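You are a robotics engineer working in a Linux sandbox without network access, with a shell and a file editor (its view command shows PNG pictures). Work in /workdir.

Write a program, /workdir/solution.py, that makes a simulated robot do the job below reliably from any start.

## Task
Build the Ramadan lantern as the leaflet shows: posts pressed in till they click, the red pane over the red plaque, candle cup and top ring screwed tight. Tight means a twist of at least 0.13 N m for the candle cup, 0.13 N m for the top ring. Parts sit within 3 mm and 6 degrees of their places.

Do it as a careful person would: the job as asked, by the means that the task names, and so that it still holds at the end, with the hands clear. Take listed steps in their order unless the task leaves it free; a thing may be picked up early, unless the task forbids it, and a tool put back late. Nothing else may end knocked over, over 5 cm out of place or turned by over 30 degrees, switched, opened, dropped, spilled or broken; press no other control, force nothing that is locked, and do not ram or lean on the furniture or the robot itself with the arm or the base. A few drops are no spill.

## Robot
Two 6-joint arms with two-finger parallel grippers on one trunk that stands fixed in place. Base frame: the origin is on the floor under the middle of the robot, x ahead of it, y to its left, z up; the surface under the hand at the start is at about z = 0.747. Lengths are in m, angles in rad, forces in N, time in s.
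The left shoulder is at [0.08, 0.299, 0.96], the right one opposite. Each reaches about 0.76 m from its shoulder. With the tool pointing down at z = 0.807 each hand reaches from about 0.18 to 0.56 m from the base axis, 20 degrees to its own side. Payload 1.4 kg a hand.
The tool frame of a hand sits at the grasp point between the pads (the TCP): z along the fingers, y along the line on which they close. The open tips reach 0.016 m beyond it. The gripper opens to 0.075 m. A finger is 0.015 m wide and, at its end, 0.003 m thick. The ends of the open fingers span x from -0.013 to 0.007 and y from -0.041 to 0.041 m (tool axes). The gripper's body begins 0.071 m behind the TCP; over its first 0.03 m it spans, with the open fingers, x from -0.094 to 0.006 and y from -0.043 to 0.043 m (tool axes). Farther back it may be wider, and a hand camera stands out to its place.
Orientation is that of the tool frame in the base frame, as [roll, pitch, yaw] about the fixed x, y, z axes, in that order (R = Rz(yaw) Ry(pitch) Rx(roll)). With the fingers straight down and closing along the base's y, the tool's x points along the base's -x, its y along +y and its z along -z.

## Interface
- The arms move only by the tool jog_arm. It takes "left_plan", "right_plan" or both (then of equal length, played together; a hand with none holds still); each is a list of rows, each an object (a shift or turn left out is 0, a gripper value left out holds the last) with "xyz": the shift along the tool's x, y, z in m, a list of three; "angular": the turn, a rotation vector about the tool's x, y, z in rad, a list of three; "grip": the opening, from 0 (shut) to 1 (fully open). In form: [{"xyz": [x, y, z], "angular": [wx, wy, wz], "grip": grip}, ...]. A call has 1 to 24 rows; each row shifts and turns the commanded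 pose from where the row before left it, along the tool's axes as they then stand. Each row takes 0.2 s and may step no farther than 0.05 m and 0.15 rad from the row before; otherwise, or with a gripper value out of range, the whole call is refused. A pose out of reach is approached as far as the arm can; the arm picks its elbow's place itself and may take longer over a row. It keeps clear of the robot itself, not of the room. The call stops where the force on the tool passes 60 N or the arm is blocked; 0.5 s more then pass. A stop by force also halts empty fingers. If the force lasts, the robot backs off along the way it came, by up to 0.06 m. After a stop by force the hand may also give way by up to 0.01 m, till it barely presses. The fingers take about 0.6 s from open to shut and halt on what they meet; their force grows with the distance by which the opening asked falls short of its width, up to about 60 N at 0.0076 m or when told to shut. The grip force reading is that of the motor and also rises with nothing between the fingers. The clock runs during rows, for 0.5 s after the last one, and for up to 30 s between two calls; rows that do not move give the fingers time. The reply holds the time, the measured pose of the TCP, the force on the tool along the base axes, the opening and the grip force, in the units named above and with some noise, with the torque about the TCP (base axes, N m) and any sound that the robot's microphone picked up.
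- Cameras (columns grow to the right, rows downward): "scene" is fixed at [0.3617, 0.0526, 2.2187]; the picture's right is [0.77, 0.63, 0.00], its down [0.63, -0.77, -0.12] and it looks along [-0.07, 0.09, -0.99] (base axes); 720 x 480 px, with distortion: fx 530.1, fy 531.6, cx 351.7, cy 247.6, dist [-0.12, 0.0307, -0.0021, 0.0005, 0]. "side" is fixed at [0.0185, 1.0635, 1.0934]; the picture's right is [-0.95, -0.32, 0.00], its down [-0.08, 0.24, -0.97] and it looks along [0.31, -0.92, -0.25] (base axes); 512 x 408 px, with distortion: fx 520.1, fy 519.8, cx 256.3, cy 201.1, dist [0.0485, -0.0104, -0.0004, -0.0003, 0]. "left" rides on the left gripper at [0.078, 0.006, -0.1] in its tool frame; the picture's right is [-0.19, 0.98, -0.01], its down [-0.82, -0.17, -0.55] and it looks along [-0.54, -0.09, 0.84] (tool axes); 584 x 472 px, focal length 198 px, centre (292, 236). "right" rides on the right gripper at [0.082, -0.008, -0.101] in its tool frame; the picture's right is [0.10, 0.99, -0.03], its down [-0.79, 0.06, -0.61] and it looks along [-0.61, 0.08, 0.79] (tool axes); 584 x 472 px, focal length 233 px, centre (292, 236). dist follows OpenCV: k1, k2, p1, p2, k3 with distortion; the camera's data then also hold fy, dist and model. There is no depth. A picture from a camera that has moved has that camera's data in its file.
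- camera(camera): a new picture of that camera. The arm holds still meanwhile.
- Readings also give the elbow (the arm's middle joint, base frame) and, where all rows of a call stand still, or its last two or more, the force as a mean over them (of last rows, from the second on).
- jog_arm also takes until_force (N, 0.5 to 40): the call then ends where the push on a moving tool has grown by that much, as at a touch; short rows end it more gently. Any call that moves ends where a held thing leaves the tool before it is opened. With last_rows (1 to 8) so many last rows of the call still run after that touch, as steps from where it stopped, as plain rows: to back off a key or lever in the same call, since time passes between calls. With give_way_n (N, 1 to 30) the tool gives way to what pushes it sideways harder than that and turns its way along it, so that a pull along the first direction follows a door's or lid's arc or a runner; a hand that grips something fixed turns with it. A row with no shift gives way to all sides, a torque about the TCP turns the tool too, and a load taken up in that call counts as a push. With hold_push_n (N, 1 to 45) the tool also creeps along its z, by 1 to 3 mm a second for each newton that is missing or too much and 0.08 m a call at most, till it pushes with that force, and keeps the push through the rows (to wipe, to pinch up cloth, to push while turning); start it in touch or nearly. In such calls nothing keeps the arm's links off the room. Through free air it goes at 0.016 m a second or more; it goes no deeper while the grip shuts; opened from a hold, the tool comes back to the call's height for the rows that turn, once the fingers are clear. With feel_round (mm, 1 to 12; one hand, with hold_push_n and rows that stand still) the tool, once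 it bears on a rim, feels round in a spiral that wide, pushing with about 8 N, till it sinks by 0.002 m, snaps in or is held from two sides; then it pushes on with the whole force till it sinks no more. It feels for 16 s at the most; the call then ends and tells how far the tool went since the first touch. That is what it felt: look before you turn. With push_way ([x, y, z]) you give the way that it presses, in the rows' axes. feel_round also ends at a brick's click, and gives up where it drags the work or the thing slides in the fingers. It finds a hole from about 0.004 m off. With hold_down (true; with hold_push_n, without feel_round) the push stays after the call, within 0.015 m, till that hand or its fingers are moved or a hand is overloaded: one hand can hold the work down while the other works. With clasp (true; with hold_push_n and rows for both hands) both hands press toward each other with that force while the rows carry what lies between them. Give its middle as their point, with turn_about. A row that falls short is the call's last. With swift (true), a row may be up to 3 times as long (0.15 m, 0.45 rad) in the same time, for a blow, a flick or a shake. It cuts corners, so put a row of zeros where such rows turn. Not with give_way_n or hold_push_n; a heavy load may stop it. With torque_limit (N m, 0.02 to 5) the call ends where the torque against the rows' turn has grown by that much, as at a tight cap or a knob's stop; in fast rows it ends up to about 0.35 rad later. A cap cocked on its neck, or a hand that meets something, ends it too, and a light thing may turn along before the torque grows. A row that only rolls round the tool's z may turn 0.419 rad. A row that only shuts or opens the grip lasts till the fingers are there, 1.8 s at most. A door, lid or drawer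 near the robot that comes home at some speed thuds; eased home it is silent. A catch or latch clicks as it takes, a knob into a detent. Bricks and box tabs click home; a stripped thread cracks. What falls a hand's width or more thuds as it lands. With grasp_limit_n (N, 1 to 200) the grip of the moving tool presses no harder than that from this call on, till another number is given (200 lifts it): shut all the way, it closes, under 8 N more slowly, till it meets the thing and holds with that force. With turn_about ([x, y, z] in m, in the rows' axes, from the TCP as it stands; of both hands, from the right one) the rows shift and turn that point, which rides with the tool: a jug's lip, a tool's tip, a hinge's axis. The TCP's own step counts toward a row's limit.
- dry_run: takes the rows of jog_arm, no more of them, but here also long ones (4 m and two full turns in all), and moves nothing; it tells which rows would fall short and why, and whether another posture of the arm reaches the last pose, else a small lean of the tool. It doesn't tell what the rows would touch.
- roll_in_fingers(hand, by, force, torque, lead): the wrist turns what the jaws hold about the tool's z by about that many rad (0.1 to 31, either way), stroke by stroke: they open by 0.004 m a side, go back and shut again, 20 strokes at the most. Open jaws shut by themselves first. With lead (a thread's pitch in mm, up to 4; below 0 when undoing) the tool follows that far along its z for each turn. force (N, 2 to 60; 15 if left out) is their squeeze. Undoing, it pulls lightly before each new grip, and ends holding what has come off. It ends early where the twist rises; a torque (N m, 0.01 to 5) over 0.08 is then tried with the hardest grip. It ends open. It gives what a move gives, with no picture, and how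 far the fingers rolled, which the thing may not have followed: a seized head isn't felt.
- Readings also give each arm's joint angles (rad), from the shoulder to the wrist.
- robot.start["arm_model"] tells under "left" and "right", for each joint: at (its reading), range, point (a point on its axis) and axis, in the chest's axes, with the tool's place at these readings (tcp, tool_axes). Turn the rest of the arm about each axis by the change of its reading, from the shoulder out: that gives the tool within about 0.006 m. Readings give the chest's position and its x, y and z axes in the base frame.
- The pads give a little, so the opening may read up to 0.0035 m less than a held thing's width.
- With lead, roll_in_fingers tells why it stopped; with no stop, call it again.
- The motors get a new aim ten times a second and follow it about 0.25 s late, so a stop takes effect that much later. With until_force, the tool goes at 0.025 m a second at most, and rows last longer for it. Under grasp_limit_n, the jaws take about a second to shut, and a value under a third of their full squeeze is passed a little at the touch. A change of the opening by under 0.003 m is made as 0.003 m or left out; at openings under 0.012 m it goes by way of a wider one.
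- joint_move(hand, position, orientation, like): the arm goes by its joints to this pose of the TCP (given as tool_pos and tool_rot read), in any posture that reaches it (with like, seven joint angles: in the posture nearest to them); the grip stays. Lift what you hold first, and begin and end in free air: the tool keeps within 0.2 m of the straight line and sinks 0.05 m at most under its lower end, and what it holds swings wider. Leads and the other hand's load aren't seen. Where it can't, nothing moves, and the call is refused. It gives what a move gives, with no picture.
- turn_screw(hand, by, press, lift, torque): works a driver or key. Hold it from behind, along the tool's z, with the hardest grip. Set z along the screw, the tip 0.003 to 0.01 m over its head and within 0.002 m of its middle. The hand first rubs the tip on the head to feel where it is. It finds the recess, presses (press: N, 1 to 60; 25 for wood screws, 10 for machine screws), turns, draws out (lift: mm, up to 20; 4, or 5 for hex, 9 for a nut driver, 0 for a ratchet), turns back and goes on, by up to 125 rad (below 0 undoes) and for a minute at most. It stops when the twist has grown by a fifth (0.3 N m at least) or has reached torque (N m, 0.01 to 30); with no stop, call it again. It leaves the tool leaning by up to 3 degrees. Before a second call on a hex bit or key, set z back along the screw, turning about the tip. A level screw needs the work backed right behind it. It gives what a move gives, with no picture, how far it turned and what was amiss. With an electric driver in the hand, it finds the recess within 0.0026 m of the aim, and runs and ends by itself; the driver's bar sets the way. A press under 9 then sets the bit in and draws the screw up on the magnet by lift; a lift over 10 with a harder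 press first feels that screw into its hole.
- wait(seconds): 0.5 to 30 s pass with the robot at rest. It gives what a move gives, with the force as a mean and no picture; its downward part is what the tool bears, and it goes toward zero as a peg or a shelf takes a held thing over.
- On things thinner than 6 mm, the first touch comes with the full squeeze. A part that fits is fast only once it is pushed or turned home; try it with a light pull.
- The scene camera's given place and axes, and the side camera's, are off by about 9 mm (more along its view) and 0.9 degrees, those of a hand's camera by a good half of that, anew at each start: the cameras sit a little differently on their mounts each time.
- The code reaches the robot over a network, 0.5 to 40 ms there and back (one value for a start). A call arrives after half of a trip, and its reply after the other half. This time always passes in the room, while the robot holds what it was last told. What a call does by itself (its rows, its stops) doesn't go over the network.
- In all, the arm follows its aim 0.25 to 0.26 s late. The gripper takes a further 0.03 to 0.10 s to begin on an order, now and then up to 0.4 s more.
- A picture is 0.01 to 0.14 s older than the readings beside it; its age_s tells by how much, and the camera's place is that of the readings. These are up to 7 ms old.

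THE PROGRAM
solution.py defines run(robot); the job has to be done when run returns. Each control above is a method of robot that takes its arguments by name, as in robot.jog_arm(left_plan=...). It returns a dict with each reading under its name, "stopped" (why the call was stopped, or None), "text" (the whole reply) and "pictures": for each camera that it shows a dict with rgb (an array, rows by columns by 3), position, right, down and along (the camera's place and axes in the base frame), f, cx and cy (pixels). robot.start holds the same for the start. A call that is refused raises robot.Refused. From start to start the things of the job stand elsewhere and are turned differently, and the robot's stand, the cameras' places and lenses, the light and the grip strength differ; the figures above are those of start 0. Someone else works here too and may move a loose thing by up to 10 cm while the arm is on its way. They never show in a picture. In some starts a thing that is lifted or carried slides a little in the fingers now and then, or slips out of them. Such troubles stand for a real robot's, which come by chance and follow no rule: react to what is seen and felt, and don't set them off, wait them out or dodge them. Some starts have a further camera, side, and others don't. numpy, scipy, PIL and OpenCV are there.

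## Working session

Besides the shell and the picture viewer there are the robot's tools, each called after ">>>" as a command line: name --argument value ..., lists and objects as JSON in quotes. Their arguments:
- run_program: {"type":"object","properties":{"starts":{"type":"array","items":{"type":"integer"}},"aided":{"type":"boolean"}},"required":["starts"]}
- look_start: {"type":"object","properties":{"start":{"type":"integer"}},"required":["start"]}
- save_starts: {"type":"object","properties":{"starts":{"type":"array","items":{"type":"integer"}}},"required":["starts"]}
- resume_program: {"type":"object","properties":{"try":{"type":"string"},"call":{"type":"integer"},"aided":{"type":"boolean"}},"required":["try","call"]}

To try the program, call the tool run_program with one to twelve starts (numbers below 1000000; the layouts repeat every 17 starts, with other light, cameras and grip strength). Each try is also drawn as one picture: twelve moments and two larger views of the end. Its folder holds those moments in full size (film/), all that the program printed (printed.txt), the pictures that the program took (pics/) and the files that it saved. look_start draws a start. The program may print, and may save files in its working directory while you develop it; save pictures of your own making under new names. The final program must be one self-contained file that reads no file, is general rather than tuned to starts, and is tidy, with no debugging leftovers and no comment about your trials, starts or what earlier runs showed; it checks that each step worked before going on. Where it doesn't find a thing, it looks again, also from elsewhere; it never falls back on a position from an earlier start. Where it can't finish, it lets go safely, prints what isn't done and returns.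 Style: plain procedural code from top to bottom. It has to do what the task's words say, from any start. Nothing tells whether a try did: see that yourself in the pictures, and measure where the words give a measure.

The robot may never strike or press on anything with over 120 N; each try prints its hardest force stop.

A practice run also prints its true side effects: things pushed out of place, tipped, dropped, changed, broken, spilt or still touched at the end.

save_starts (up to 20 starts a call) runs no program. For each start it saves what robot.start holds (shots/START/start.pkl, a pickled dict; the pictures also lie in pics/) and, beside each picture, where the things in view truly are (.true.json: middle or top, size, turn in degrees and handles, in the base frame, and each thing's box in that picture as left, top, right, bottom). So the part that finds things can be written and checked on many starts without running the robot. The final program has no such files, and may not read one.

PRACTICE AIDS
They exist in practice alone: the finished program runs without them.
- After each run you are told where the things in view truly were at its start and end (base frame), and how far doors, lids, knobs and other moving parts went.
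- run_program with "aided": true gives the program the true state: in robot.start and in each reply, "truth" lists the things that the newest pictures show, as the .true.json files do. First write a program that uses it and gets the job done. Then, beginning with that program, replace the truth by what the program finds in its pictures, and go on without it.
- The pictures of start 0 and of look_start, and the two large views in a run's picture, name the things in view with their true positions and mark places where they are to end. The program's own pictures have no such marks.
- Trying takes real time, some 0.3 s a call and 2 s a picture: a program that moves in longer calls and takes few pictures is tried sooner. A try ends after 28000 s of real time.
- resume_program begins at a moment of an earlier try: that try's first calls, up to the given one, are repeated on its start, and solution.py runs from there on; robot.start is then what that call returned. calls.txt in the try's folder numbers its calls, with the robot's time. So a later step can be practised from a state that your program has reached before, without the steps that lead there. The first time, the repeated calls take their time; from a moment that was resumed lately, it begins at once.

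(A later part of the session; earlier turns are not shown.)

View /workdir/view/a.png

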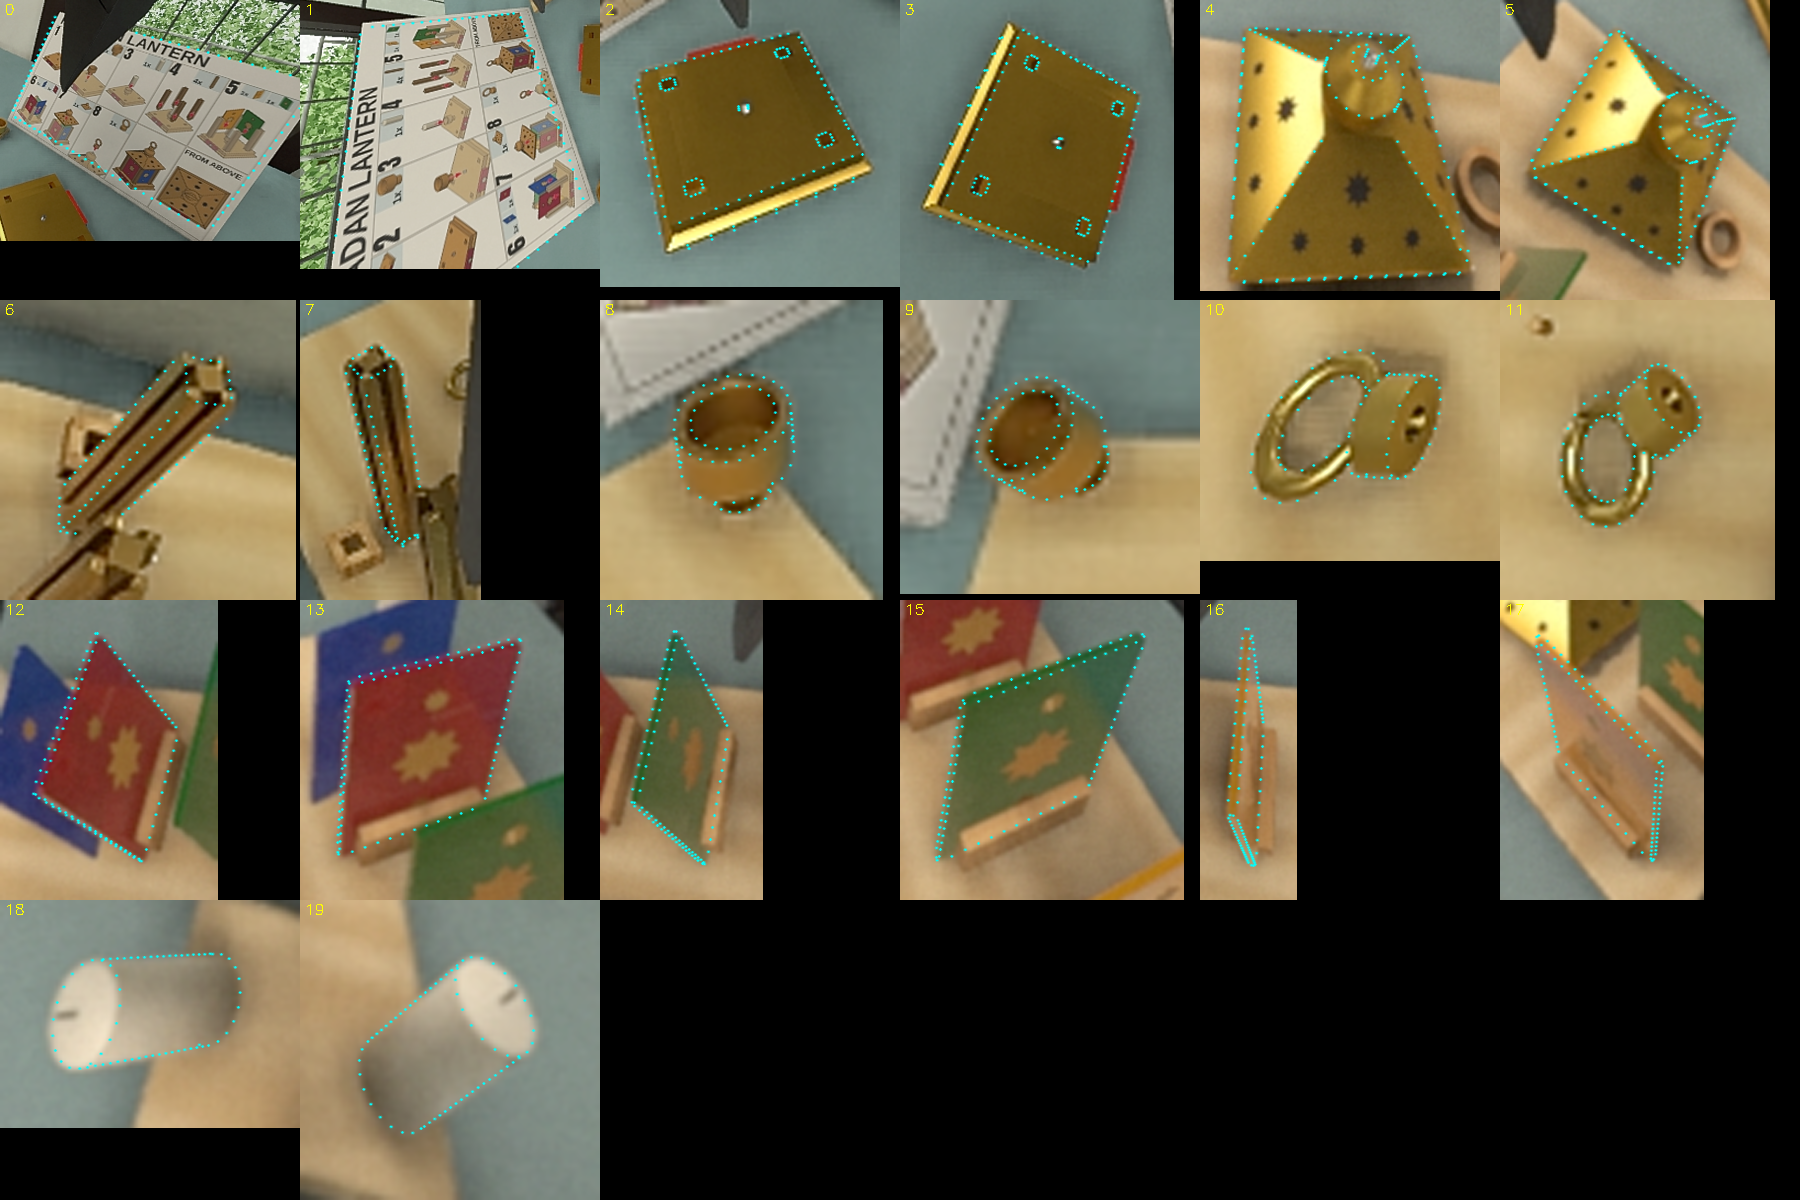

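```bash
cd /workdir && cat src/a_geometry.py src/b_shapes.py
```

```text
"""Builds the Ramadan lantern with two arms.

The arms first calibrate themselves from their own pictures. Every part is then found by its colour and shape,
looked at again just before it is taken, and measured in the hand by both cameras before it is put in.
"""
import cv2
import numpy as np
from scipy.spatial import ConvexHull
from scipy.spatial.transform import Rotation

# ---------------------------------------------------------------- geometry

MM = 0.001
UP = np.array([0.0, 0.0, 1.0])
QUARTER = np.pi / 2


def rx(a):
    c, s = np.cos(a), np.sin(a)
    return np.array([[1, 0, 0], [0, c, -s], [0, s, c]])


def ry(a):
    c, s = np.cos(a), np.sin(a)
    return np.array([[c, 0, s], [0, 1, 0], [-s, 0, c]])


def rz(a):
    c, s = np.cos(a), np.sin(a)
    return np.array([[c, -s, 0], [s, c, 0], [0, 0, 1]])


def pose(R=np.eye(3), p=(0, 0, 0)):
    T = np.eye(4)
    T[:3, :3], T[:3, 3] = R, p
    return T


def shift(x, y, z):
    return pose(p=(x, y, z))


def raised(T, height):
    return shift(0, 0, height) @ T


def inv(T):
    return pose(T[:3, :3].T, -T[:3, :3].T @ T[:3, 3])


def apply(T, points):
    return np.asarray(points) @ T[:3, :3].T + T[:3, 3]


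def rotvec(R):
    return Rotation.from_matrix(R).as_rotvec()


def rotmat(v):
    return cv2.Rodrigues(np.asarray(v, float))[0]


def nudge(x):
    """The pose given by a shift and a rotation vector."""
    return pose(rotmat(x[3:6]), x[:3])


def about(point, R):
    """The motion that turns everything by R about a point."""
    return pose(R, point - R @ point)


def norm(v):
    return np.linalg.norm(v, axis=-1)


def unit(v):
    return v / (norm(v)[..., None] + 1e-12)


def wrap(angle, period=2 * np.pi):
    return (angle + period / 2) % period - period / 2


def bearing(v):
    return np.arctan2(v[1], v[0])


def line(A, B, step=0.02, turn=0.1):
    """Poses on the straight way from A to B, without A."""
    v, d = rotvec(A[:3, :3].T @ B[:3, :3]), B[:3, 3] - A[:3, 3]
    n = int(max(1, np.ceil(norm(d) / step), np.ceil(norm(v) / turn)))
    return [pose(A[:3, :3] @ rotmat(v * k / n), A[:3, 3] + d * k / n) for k in range(1, n + 1)]


# ---------------------------------------------------------------- the arms' kinematics

HANDS = ('left', 'right')
OTHER = {'left': 'right', 'right': 'left'}
FOOT = {'left': np.array([0.06, 0.3, 0.96]), 'right': np.array([0.06, -0.3, 0.96])}
WRIST = np.array([-0.044, 0.0, -0.1663])
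TOOL_AXES = ry(QUARTER).round()
UPPER_ARM, FOREARM, FOREARM_BEND = 0.264, np.hypot(0.245, 0.06), np.arctan2(0.06, 0.245)
Q_LOW = np.array([-2.58, -1.536, 0.035, -1.536, -1.536, -2.059])
Q_HIGH = np.array([2.58, 2.059, 3.054, 1.536, 1.536, 2.059])
LINK_MASS = np.array([0, 1.2, 0.9, 0.45, 0.35, 0.65])

ARM = {}      # per hand: calibration, commanded pose, what it holds
WORLD = {}    # the robot, its last reply, the table, the parts' scale
THINGS = {}   # per name: kind, colour and pose of everything found so far


def skeleton(q):
    """Places and axes of the six joints, seen from the arm's foot, and the tool's axes."""
    R = rz(q[0])
    shoulder, hinge = R[:, 0] * 0.02, R[:, 1]
    R = R @ ry(q[1])
    elbow = shoulder + R[:, 2] * UPPER_ARM
    R = R @ ry(q[2] - QUARTER)
    knuckle = elbow + R @ [0.245, 0, 0.06]
    R = R @ ry(q[3])
    wrist = knuckle + R[:, 0] * 0.074
    tool = R @ rz(q[4]) @ rx(q[5]) @ TOOL_AXES
    places = np.array([shoulder, shoulder, elbow, knuckle, wrist, wrist])
    return places, np.array([UP, hinge, hinge, hinge, R[:, 2], tool[:, 2]]), tool


def forward(hand, q):
    places, _, R = skeleton(q)
    return pose(R, FOOT[hand] + places[5] - R @ WRIST)


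def inverse(hand, T):
    """Joint angles for a tool pose, whatever their limits; None beyond the arm's length."""
    w = apply(T, WRIST) - FOOT[hand]
    M = rz(-bearing(w)) @ T[:3, :3] @ TOOL_AXES.T
    pitch = np.arctan2(-M[2, 0], M[0, 0])
    out, up = np.hypot(w[0], w[1]) - 0.02 - 0.074 * np.cos(pitch), w[2] + 0.074 * np.sin(pitch)
    c = (out ** 2 + up ** 2 - UPPER_ARM ** 2 - FOREARM ** 2) / (2 * UPPER_ARM * FOREARM)
    if abs(c) > 1:
        return None
    lean = np.arctan2(out, up) - np.arctan2(FOREARM * np.sqrt(1 - c * c), UPPER_ARM + FOREARM * c)
    elbow = np.arccos(c) + FOREARM_BEND
    return np.array([bearing(w), lean, elbow, pitch - lean - elbow + QUARTER,
                     np.arcsin(np.clip(M[1, 0], -1, 1)), np.arctan2(-M[1, 2], M[1, 1])])


def own_weight(q):
    """The torque that the arm's weight puts on each joint."""
    places, axes, _ = skeleton(q)
    middles = np.vstack([(places[:4] + places[1:5]) / 2, places[5] + 0.02 * axes[5], places[5] + 0.08 * axes[5]])
    beyond = np.triu(np.ones((6, 6))) * LINK_MASS
    levers = beyond @ middles - beyond.sum(1)[:, None] * places
    return 9.81 * (levers[:, 0] * axes[:, 1] - levers[:, 1] * axes[:, 0])


def true_pose(hand, q, arm):
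    """Where the tool really is when the motors read q."""
    return arm['base'] @ forward(hand, q + arm['offset'] + arm['flex'] * own_weight(q))


def joints_for(hand, T, margin=0.03):
    """The motor angles that really bring the tool to T; None where it is out of reach."""
    arm = ARM[hand]
    q = inverse(hand, inv(arm['base']) @ T)
    if q is None:
        return None
    q = q - arm['offset']
    q = q - arm['flex'] * own_weight(q - arm['flex'] * own_weight(q))
    within = np.all(q > Q_LOW + margin) and np.all(q < Q_HIGH - margin) and q[2] > FOREARM_BEND + 0.2 + margin
    return q if within else None


def pointing(heading, tilt=0.0, roll=0.0):
    """Tool axes: fingers down, leaning by tilt toward the heading, then rolled."""
    return rz(heading) @ ry(QUARTER - tilt) @ rx(roll) @ TOOL_AXES


# ---------------------------------------------------------------- shapes
# Parts are given in mm, upright, from the middle of their foot. A solid is the convex hull of some corners.

FACES = 14
PLINTH_TOP, SOCKET, STUD = 22.0, 42.0, 8.0
PEG, POST_TOP, POST_HALF = 12.0, 121.0, 8.0
PANE_HALF, PANE_TOP = 37.25, 108.0
CUP_FLOOR, CUP_TOP, CANDLE_TOP = 18.0, 32.0, 55.0
SKIRT, DOME_TOP, ROOF_TOP = 7.0, 77.5, 88.0
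LOOP_MIDDLE, LOOP, WIRE = 29.3, 14.6, 3.1
BOARD = 12.0
PAGE_HALF, PAGE_HEIGHT, PAGE_LEAN = 210.0, 281.0, np.radians(20)

# Round pieces as (bottom, top, bottom radius, top radius); square ones likewise with half their width.
ROUND = {'plinth': [(PLINTH_TOP, PLINTH_TOP + STUD, 3, 3)],
         'cup': [(0, 14, 9, 9), (14, CUP_TOP, 16, 16)],
         'candle': [(0, CANDLE_TOP, 11, 11)],
         'roof': [(46, 50, 15, 15), (50, 55.5, 15, 21), (55.5, 67.5, 21, 21), (67.5, DOME_TOP, 21, 9),
                  (DOME_TOP, ROOF_TOP, 3, 3)],
         'ring': [(0, 12, 11, 11), (12, 16, 11, 5)]}
SQUARE = {'plinth': [(0, 5, 66, 66), (5, PLINTH_TOP, 60, 60)],
          'post': [(0, PEG, 4.5, 4.5), (PEG, POST_TOP, POST_HALF, POST_HALF)],
          'roof': [(0, SKIRT, 54, 54), (SKIRT, SKIRT + 2, 60, 60), (SKIRT + 2, 46, 60, 17)]}
SYMMETRY = {'plinth': 4, 'cup': 0, 'candle': 0, 'post': 4, 'pane': 2, 'roof': 4, 'ring': 2}
SHAPES = {}


def rectangle(x0, x1, y0, y1, z):
    return np.array([(x0, y0, z), (x1, y0, z), (x1, y1, z), (x0, y1, z)], float)


def square(half, z):
    return rectangle(-half, half, -half, half, z)


def block(x0, x1, y0, y1, z0, z1):
    return np.vstack([rectangle(x0, x1, y0, y1, z0), rectangle(x0, x1, y0, y1, z1)])


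def circle(radius, z, count=12):
    a = np.arange(count) * 2 * np.pi / count
    return np.c_[radius * np.cos(a), radius * np.sin(a), np.full(count, z)]


def faces_of(corners):
    planes = np.unique(ConvexHull(corners).equations.round(6) + 0.0, axis=0)
    return planes[np.arange(FACES) % len(planes)]


def skin_of(solids, spacing):
    """Points all over some solids."""
    points = [np.vstack(solids)]
    for corners in solids:
        a, b = np.triu_indices(len(corners), 1)
        between = np.linspace(corners[a], corners[b], int(np.ptp(corners, axis=0).max() / spacing) + 3).reshape(-1, 3)
        points.append(between[distance(between, faces_of(corners)[None]) > -0.5 * MM])
    points = np.vstack(points)
    return points[np.unique((points / spacing).round(), axis=0, return_index=True)[1]]


def edge(a, b, spacing):
    """Marks along a straight edge: each is a point and the edge's direction."""
    a, b = np.asarray(a, float), np.asarray(b, float)
    count = max(2, round(norm(b - a) / spacing))
    return np.c_[np.linspace(a, b, count + 2)[1:-1], np.tile(unit(b - a), (count, 1))]


def rim(corners, spacing):
    return np.vstack([edge(a, b, spacing) for a, b in zip(corners, np.roll(corners, -1, 0))])


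def ribs(lower, upper, spacing):
    return np.vstack([edge(a, b, spacing) for a, b in zip(lower, upper)])


def hoop(radius, z, count=20):
    points = circle(radius, z, count)
    return np.c_[points, unit(np.cross(UP, points))]


def make_shapes(scale):
    """Fills SHAPES with each kind's solids, skin and fixed edges, in metres."""
    solids = {kind: [np.vstack([circle(a, z0), circle(b, z1)]) for z0, z1, a, b in ROUND.get(kind, [])]
              + [np.vstack([square(a, z0), square(b, z1)]) for z0, z1, a, b in SQUARE.get(kind, [])]
              for kind in SYMMETRY}
    pane = block(-PANE_HALF, PANE_HALF, -1.5, 1.5, 0, PANE_TOP)
    page = rectangle(-PAGE_HALF, PAGE_HALF, 0, PAGE_HEIGHT, 0) @ rx(QUARTER - PAGE_LEAN).T
    solids['pane'] = [pane]
    solids['leaflet'] = [np.vstack([page, page[:2] + [0, 2 * page[2, 1], 0]])]
    solids['ring'] += [block(LOOP - WIRE, LOOP + WIRE - 1, 1 - WIRE, WIRE - 1, -6, 6) @ ry(k * np.pi / 4).T
                       + LOOP_MIDDLE * UP for k in range(8)]
    edges = {'plinth': [rim(square(60, PLINTH_TOP), 7), rim(square(66, 5), 14), rim(square(66, 0), 14)]
             + [rim(square(4.9, PLINTH_TOP) + corner, 3) for corner in square(SOCKET, 0)],
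             'cup': [hoop(16, CUP_TOP, 28), hoop(11.6, CUP_TOP), hoop(16, 14), hoop(9, 0)],
             'candle': [hoop(11, CANDLE_TOP), hoop(11, 0)],
             'post': [ribs(square(POST_HALF, PEG), square(POST_HALF, POST_TOP), 6), rim(square(POST_HALF, PEG), 4),
                      rim(square(POST_HALF - 1, POST_TOP), 4), ribs(square(4.5, 1), square(4.5, PEG), 3),
                      rim(square(3.5, 0), 3)],
             'pane': [ribs(pane[:4], pane[4:], 6), rim(pane[:4], 7), rim(pane[4:], 5)],
             'roof': [rim(square(60, SKIRT), 8), rim(square(60, SKIRT + 2), 8), rim(square(54, 0), 10),
                      ribs(square(60, SKIRT + 2), square(17, 46), 6), hoop(21, 67.5), hoop(9, DOME_TOP, 12)],
             'ring': [hoop(11, 0), hoop(11, 12)],
             'leaflet': [rim(page, 15)]}
    for kind in solids:
        size = MM if kind == 'leaflet' else scale * MM
        scaled = [corners * size for corners in solids[kind]]
        SHAPES[kind] = {'faces': np.array([faces_of(corners) for corners in scaled]),
                        'skin': skin_of(scaled, 0.05 if kind == 'leaflet' else 0.012),
                        'edges': np.vstack(edges[kind]) * np.repeat([size, 1], 3)}
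    WORLD['mm'] = scale * MM


def outline(kind, eye):
    """A part's edges and the flanks of its round pieces, as seen from a point in the part's own frame."""
    mm, marks = WORLD['mm'], [np.zeros((0, 6))]
    eye = eye / mm
    for z0, z1, a, b in ROUND.get(kind, []):
        facing = (a + (b - a) * (eye[2] - z0) / (z1 - z0)) / (norm(eye[:2]) + 1e-9)
        if abs(facing) < 1:
            for side in (-1, 1):
                out = rz(bearing(eye) + side * np.arccos(facing))[:, 0]
                marks.append(edge(a * out + z0 * UP, b * out + z1 * UP, 3))
    if kind == 'ring':
        core = hoop(LOOP, 0, 24).reshape(-1, 2, 3) @ rx(QUARTER).T
        points, along = core[:, 0] + LOOP_MIDDLE * UP, core[:, 1]
        marks += [np.c_[points + side * unit(np.cross(along, eye - points)), along] for side in (-WIRE, WIRE)]
    return np.vstack([SHAPES[kind]['edges'], np.vstack(marks) * np.repeat([mm, 1], 3)])


def gripper(hand, width):
    """The shape of a hand in its tool frame: two solids for each finger, then rail, motor and camera."""
    key = (hand, round(width / (2 * MM)))
    if key not in SHAPES:
        solids, half = [], key[1]
        for side in (-1, 1):
            cuts = [rectangle(back, 6.5, side * half, side * (half + thick), z)
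                    for z, back, thick in ((15.5, -4, 2.5), (-25, -46, 13), (-59, -92, 28))]
            solids += [np.vstack(cuts[:2]), np.vstack(cuts[1:])]
        camera = apply(ARM[hand]['bracket'], block(-14, 14, -14, 14, -32, -2) * MM) / MM
        solids += [block(-94, 7, -48, 48, -86, -59), block(-92, -60, -17, 17, -115, -86),
                   np.vstack([circle(30, -86), circle(30, -200)]) + [-44, 0, 0], camera,
                   np.vstack([camera[:4], block(-20, -15, -5, 5, -122, -112)[::2]])]
        solids = [corners * MM for corners in solids]
        SHAPES[key] = {'solids': solids, 'faces': np.array([faces_of(corners) for corners in solids]),
                       'fingers': skin_of(solids[0:3:2], 0.007), 'body': skin_of(solids[1:2] + solids[3:], 0.016)}
    return SHAPES[key]


def placed(faces, T):
    return faces @ inv(T)


def distance(points, faces):
    """About how far each point lies outside the nearest of some solids."""
    heights = faces[..., :3].reshape(-1, 3) @ np.transpose(points) + faces[..., 3].reshape(-1, 1)
    return heights.reshape(len(faces), FACES, len(points)).max(1).min(0, initial=1.0)


def hidden(points, eye, faces, graze=0.4 * MM):
    """Which points lie behind one of some solids."""
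    at_eye = (faces[..., :3] @ eye + faces[..., 3] + graze)[..., None]
    at_point = faces[..., :3] @ points.T + faces[..., 3:] + graze
    crossing = at_eye / (at_eye - at_point + 1e-12)
    enters = np.where(at_eye > 0, np.where(at_point > 0, 2, crossing), 0).max(1)
    leaves = np.where((at_eye <= 0) & (at_point > 0), crossing, 1).min(1)
    return (enters < leaves).any(0)


def solids_of(things):
    return np.vstack([np.zeros((0, FACES, 4))] + [placed(SHAPES[t['kind']]['faces'], t['T']) for t in things])
```

```bash
cd /workdir && cat src/c_calibration.py src/d_views.py
```

```text
# ---------------------------------------------------------------- calibration of both arms from their pictures

CENTRE = np.array([291.5, 235.5])
SIZE = np.array([584, 472])
USUAL_FLEX = np.array([0, 0.0008, 0.0015, 0.006, 0.02, 0])
# How far each may be off: joint offsets, joint flex, camera mount (shift, turn), foot of the arm (shift, turn).
ARM_SPREAD = np.r_[[0.04] * 6, 1e-8, 0.0005, 0.001, 0.004, 0.012, 1e-8, np.repeat([0.006, 0.008, 0.015, 0.01], 3)]


def arm_from(x, hand):
    return {'offset': x[:6], 'flex': USUAL_FLEX + x[6:12], 'mount': ARM[hand]['bracket'] @ nudge(x[12:18]),
            'base': shift(*FOOT[hand]) @ nudge(x[18:24]) @ shift(*-FOOT[hand])}


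def lens_poses(views, x):
    arms = {hand: arm_from(part, hand) for hand, part in zip(HANDS, x.reshape(2, -1))}
    return np.array([true_pose(v['hand'], v['q'], arms[v['hand']]) @ arms[v['hand']]['mount'] for v in views])


def features(view):
    sift = cv2.SIFT_create(nfeatures=900, contrastThreshold=0.015, enable_precise_upscale=True)
    keys, looks = sift.detectAndCompute(cv2.cvtColor(view['rgb'], cv2.COLOR_RGB2GRAY), beside_gripper(view, 25))
    if len(keys) < 2:
        return np.zeros((2, 2)), np.zeros((2, 128), np.float32)
    return (np.array([k.pt for k in keys]) - CENTRE) / view['f'], np.sqrt(looks / looks.sum(1, keepdims=True))


def matches(one, other, found, found_other):
    """Pairs of features in two views that look alike and agree with one motion of the camera."""
    likeness = found[1] @ found_other[1].T
    rows, best = np.arange(len(likeness)), likeness.argmax(1)
    first = likeness[rows, best]
    likeness[rows, best] = 0
    pairs = np.c_[rows, best][1 - first < 0.6 * (1 - likeness.max(1))]
    a, b = found[0][pairs[:, 0]], found_other[0][pairs[:, 1]]
    plane = unit(np.cross(rays(one, a * one['f'] + CENTRE), one['T'][:3, 3] - other['T'][:3, 3]))
    likely = (np.abs((plane * rays(other, b * other['f'] + CENTRE)).sum(1)) < 0.25) & (norm(a - b) > 0.02)
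    if likely.sum() < 14:
        return []
    _, agree = cv2.findEssentialMat(a[likely], b[likely], np.eye(3), cv2.RANSAC, 0.99, 0.9 / one['f'], 100)
    return [] if agree is None or agree.sum() < 12 else pairs[likely][agree.ravel() > 0]


def sightings(views):
    """For the features seen in three views or more: the view, the feature's number and its place in the view."""
    found, parent, tracks = [features(view) for view in views], {}, {}

    def root(key):
        while parent.setdefault(key, key) != key:
            key = parent[key]
        return key

    for i, one in enumerate(views):
        for j, other in enumerate(views[:i]):
            if norm(apply(one['T'], 0.3 * UP) - apply(other['T'], 0.3 * UP)) < 0.55:
                for a, b in matches(one, other, found[i], found[j]):
                    parent[root((i, a))] = root((j, b))
    for key in list(parent):
        tracks.setdefault(root(key), []).append(key)
    tracks = [t for t in tracks.values() if 3 <= len(t) == len({i for i, _ in t})]
    table = np.array([(i, n, *found[i][0][a]) for n, track in enumerate(tracks) for i, a in track])
    return table[:, 0].astype(int), table[:, 1].astype(int), table[:, 2:]


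def bundle_adjust(views, x):
    """Fits both arms' errors, a little slack for each view, and the features' places to the sightings."""
    seen_in, point, seen_at = sightings(views)
    spread = np.r_[ARM_SPREAD[:18], [1e-8] * 6, ARM_SPREAD]
    prior = (0.3 / np.r_[spread, np.tile(np.repeat([0.0003, 0.001], 3), len(views))]) ** 2
    f = np.array([view['f'] for view in views])[seen_in, None]
    count, size, slack = point.max() + 1, 6 * len(views), np.zeros((len(views), 6))
    first = np.unique(point, return_index=True)[1]
    C = lens_poses(views, x)[seen_in[first]]
    middle = C[:, :3, 3].mean(0)
    way = unit(np.einsum('nij,nj->ni', C[:, :3, :3], np.c_[seen_at[first], np.ones(count)]))
    X = np.c_[C[:, :3, 3] - middle + way * 0.3 / np.maximum(-way[:, 2:], 0.3), np.ones(count)]
    for turn in range(24):
        X, C = unit(X), lens_poses(views, x)
        if turn % 8 == 0:
            moved = [np.linalg.inv(C) @ lens_poses(views, x + 1e-5 * e) for e in np.eye(len(x))]
            chain = np.column_stack([np.c_[D[:, :3, 3], rotvec(D[:, :3, :3])].ravel() / 1e-5 for D in moved])
            chain = np.c_[chain, np.eye(size)]
        P = np.array([inv(c @ nudge(s)) @ shift(*middle) for c, s in zip(C, slack)])[seen_in, :3]
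        Y = np.einsum('nij,nj->ni', P, X[point])
        depth = np.maximum(Y[:, 2:], 0.02)
        miss = (Y[:, :2] / depth - seen_at) * f
        weight = (Y[:, 2:] > 0.02) / np.hypot(1, norm(miss)[:, None] / max(0.4, 60 * 0.7 ** turn))
        by_ray = np.concatenate([np.tile(np.eye(2), (len(Y), 1, 1)), -(Y[:, :2] / depth)[..., None]], 2)
        by_ray *= (f * weight / depth)[..., None]
        by_point = by_ray @ P
        by_view = np.concatenate([-by_ray * X[point, 3, None, None], np.cross(by_ray, Y[:, None])], 2)
        stiff, pull = X[:, :, None] * X[:, None] * 1e6 + np.eye(4) * 30, np.zeros((count, 4))
        np.add.at(stiff, point, by_point.transpose(0, 2, 1) @ by_point)
        np.add.at(pull, point, np.einsum('nij,ni->nj', by_point, miss * weight))
        soft = np.linalg.cholesky(np.linalg.inv(stiff))
        coupling = np.zeros((len(views), 6, count, 4))
        coupling[seen_in, :, point] = by_view.transpose(0, 2, 1) @ by_point @ soft[point]
        coupling, pull = coupling.reshape(size, -1), np.einsum('pij,pi->pj', soft, pull).ravel()
        if turn >= 3:
            H, g = np.zeros((len(views), 6, len(views), 6)), np.zeros((len(views), 6))
            np.add.at(H, (seen_in, slice(None), seen_in), by_view.transpose(0, 2, 1) @ by_view)
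            np.add.at(g, seen_in, np.einsum('nij,ni->nj', by_view, miss * weight))
            H = chain.T @ (H.reshape(size, size) - coupling @ coupling.T) @ chain + np.diag(prior)
            step = -np.linalg.solve(H, chain.T @ (g.ravel() - coupling @ pull) + prior * np.r_[x, slack.ravel()])
            x, slack = x + step[:len(x)], slack + step[len(x):].reshape(-1, 6)
            pull = pull + (chain @ step) @ coupling
        X = X - np.einsum('pij,pj->pi', soft, pull.reshape(-1, 4))
    sure = (np.bincount(point[norm(miss) < 0.8], minlength=count) >= 3) & (X[:, 3] > 0.3)
    note('bundle', len(views), 'points', count, 'median', np.median(norm(miss)), 'slack', slack.std(0) * 1000)  # DEV
    return x, X[sure, :3] / X[sure, 3:] + middle


def calibrate(views):
    """Calibrates both arms, places the views anew and returns the features' places."""
    WORLD['errors'], points = bundle_adjust(views, WORLD['errors'])
    for hand, x in zip(HANDS, WORLD['errors'].reshape(2, -1)):
        ARM[hand].update(arm_from(x, hand))
    place_views(views)
    return points


# ---------------------------------------------------------------- views

def project(view, points):
    Y = (np.asarray(points) - view['T'][:3, 3]) @ view['T'][:3, :3]
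    return Y[..., :2] / np.maximum(Y[..., 2:], 1e-4) * view['f'] + CENTRE


def rays(view, pixels):
    return unit(np.c_[(pixels - CENTRE) / view['f'], np.ones(len(pixels))] @ view['T'][:3, :3].T)


def sample(picture, pixels, way=cv2.INTER_CUBIC):
    return cv2.remap(picture, np.clip(pixels, -9, 999).astype(np.float32), None, way)


def place_views(views):
    for view in views:
        arm = ARM[view['hand']]
        view['T'] = true_pose(view['hand'], view['q'], arm) @ arm['mount']


def beside_gripper(view, margin):
    """A mask of the pixels that the camera's own hand leaves free."""
    mask = np.ones(SIZE[::-1], np.uint8)
    lens = {'T': ARM[view['hand']]['mount'], 'f': view['f']}
    for corners in gripper(view['hand'], view['width'])['solids'][:7]:
        hull = cv2.convexHull(project(lens, np.maximum(corners, [-1, -1, -0.13])).round().astype(np.int32))
        cv2.fillConvexPoly(mask, hull, 0)
        cv2.polylines(mask, [hull], True, 0, 2 * margin)
    return mask


def in_frame(pixels, margin):
    return np.all((pixels > margin) & (pixels < SIZE - 1 - margin), axis=-1)


def in_the_way(view, others):
    """The solids that may hide something in a view: both hands and the other things."""
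    hand = placed(gripper(view['hand'], view['width'])['faces'], view['T'] @ inv(ARM[view['hand']]['mount']))
    return np.vstack([np.vstack([hand[:7], view['hands']]) - [0, 0, 0, 1.5 * MM], solids_of(others)])


def share_seen(view, points, others):
    seen = in_frame(project(view, points), 6)
    return (seen & ~hidden(points, view['T'][:3, 3], in_the_way(view, others))).mean() if seen.any() else 0.0


def skin(thing):
    return apply(thing['T'], SHAPES[thing['kind']]['skin'])


def middle(thing):
    own = SHAPES[thing['kind']]['skin']
    return apply(thing['T'], (own.min(0) + own.max(0)) / 2)


def all_but(*things):
    return [thing for thing in THINGS.values() if not any(thing is other for other in things)]


def best_views(thing, views, count):
    points, others = skin(thing)[::4], all_but(thing)
    worth = np.array([share_seen(view, points, others) / norm(view['T'][:3, 3] - middle(thing)) for view in views])
    return [views[i] for i in np.argsort(-worth)[:count] if worth[i] > 0.25 * worth.max()]


# ---------------------------------------------------------------- fitting shapes to edges

def edges_near(view, things, reach, blockers):
    """Looks across each visible mark for an edge: the marks' places, their offsets in pixels, the edges'
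    strength, and how the offsets change with the marks' places and with a shift of the picture."""
    eye, marks = view['T'][:3, 3], []
    for thing in things:
        own = outline(thing['kind'], apply(inv(thing['T']), eye))
        marks.append(np.c_[apply(thing['T'], own[:, :3]), own[:, 3:] @ thing['T'][:3, :3].T])
    marks = np.vstack(marks)
    marks = marks[in_frame(project(view, marks[:, :3]), reach + 3) & ~hidden(marks[:, :3], eye, solids_of(things))]
    marks = marks[~hidden(marks[:, :3], eye, blockers)]
    if len(marks) < 4:
        return None
    points, pixels = marks[:, :3], project(view, marks[:, :3])
    along = unit(project(view, points + 1e-4 * marks[:, 3:]) - pixels)
    across, steps = along[:, ::-1] * [-1, 1], np.arange(-reach - 1, reach + 1.01, 0.5)
    rows = [16 * np.sqrt(sample(view['rgb'], (pixels + k * along)[:, None] + steps[:, None] * across[:, None]) + 4.0)
            for k in (-1, 0, 1)]
    profile = sum(rows) / 3
    slope = norm(profile[:, 2:] - profile[:, :-2])
    clean = slope[:, 1:-1] - norm(rows[2] - rows[0])[:, 2:-2] / 2
    peak = (slope[:, 1:-1] >= slope[:, :-2]) & (slope[:, 1:-1] > slope[:, 2:])
    i, k = np.arange(len(points)), (peak * np.clip(clean, 0, 25) * np.exp(-0.7 * (steps[2:-2] / reach) ** 2)).argmax(1)
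    a, b, c = slope[i, k], slope[i, k + 1], slope[i, k + 2]
    offset = steps[k + 2] + 0.25 * np.clip((a - c) / np.minimum(a - 2 * b + c, -1e-6), -1, 1)
    by_place = np.c_[across * view['f'], -(across * (pixels - CENTRE)).sum(1)] @ view['T'][:3, :3].T
    by_place /= ((points - eye) @ view['T'][:3, 2])[:, None]
    return points, offset, peak[i, k] * np.clip((clean[i, k] - 2.5) / 8, 0, 1), by_place, across


def fit(things, views, spread, reaches=(3, 2, 1.5), frame=None, growth=1e-6):
    """Moves some things together till their edges meet those in the views. The spread tells how far they may
    shift (mm) and turn (degrees) along the frame's axes. Returns the share of their edges that was met, and
    how much larger than their shapes they seem."""
    frame = pose(p=middle(things[0])) if frame is None else frame
    spread = np.r_[np.multiply(spread, np.repeat([MM, np.pi / 180], 3)), growth, np.full(2 * len(views), 0.2)]
    blockers = [in_the_way(view, all_but(*things)) for view in views]
    moved, size = np.zeros(len(spread)), len(spread)
    for reach in reaches:
        J, offsets, weights = [np.zeros((0, size))], [], []
        for n, view in enumerate(views):
            seen = edges_near(view, things, reach, blockers[n])
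            if seen:
                points, offset, strength, by_place, across = seen
                arm, by_place = apply(inv(frame), points), by_place @ frame[:3, :3]
                J.append(np.zeros((len(points), size)))
                J[-1][:, :7] = np.c_[by_place, np.cross(arm, by_place), (arm * by_place).sum(1)]
                J[-1][:, 7 + 2 * n:9 + 2 * n] = across
                offsets.extend(offset)
                weights.extend(strength)
        J, offsets, weights, step = np.vstack(J), np.array(offsets), np.array(weights), np.zeros(size)
        for scale in reach * np.array([1, 0.6, 0.4, 0.3, 0.3]):
            trust = weights / (1 + ((offsets - J @ step) / (1.5 * scale)) ** 2) ** 2 / 0.6 ** 2
            step = np.linalg.solve((J.T * trust) @ J + np.diag(spread ** -2.0),
                                   J.T @ (trust * offsets) - moved / spread ** 2)
        moved[:6] += step[:6]
        for thing in things:
            thing['T'] = frame @ nudge(step) @ inv(frame) @ thing['T']
        frame = frame @ shift(*step[:3])
    return (weights * (np.abs(offsets - J @ step) < 0.7)).sum() / (len(weights) + 10), step[6]
```

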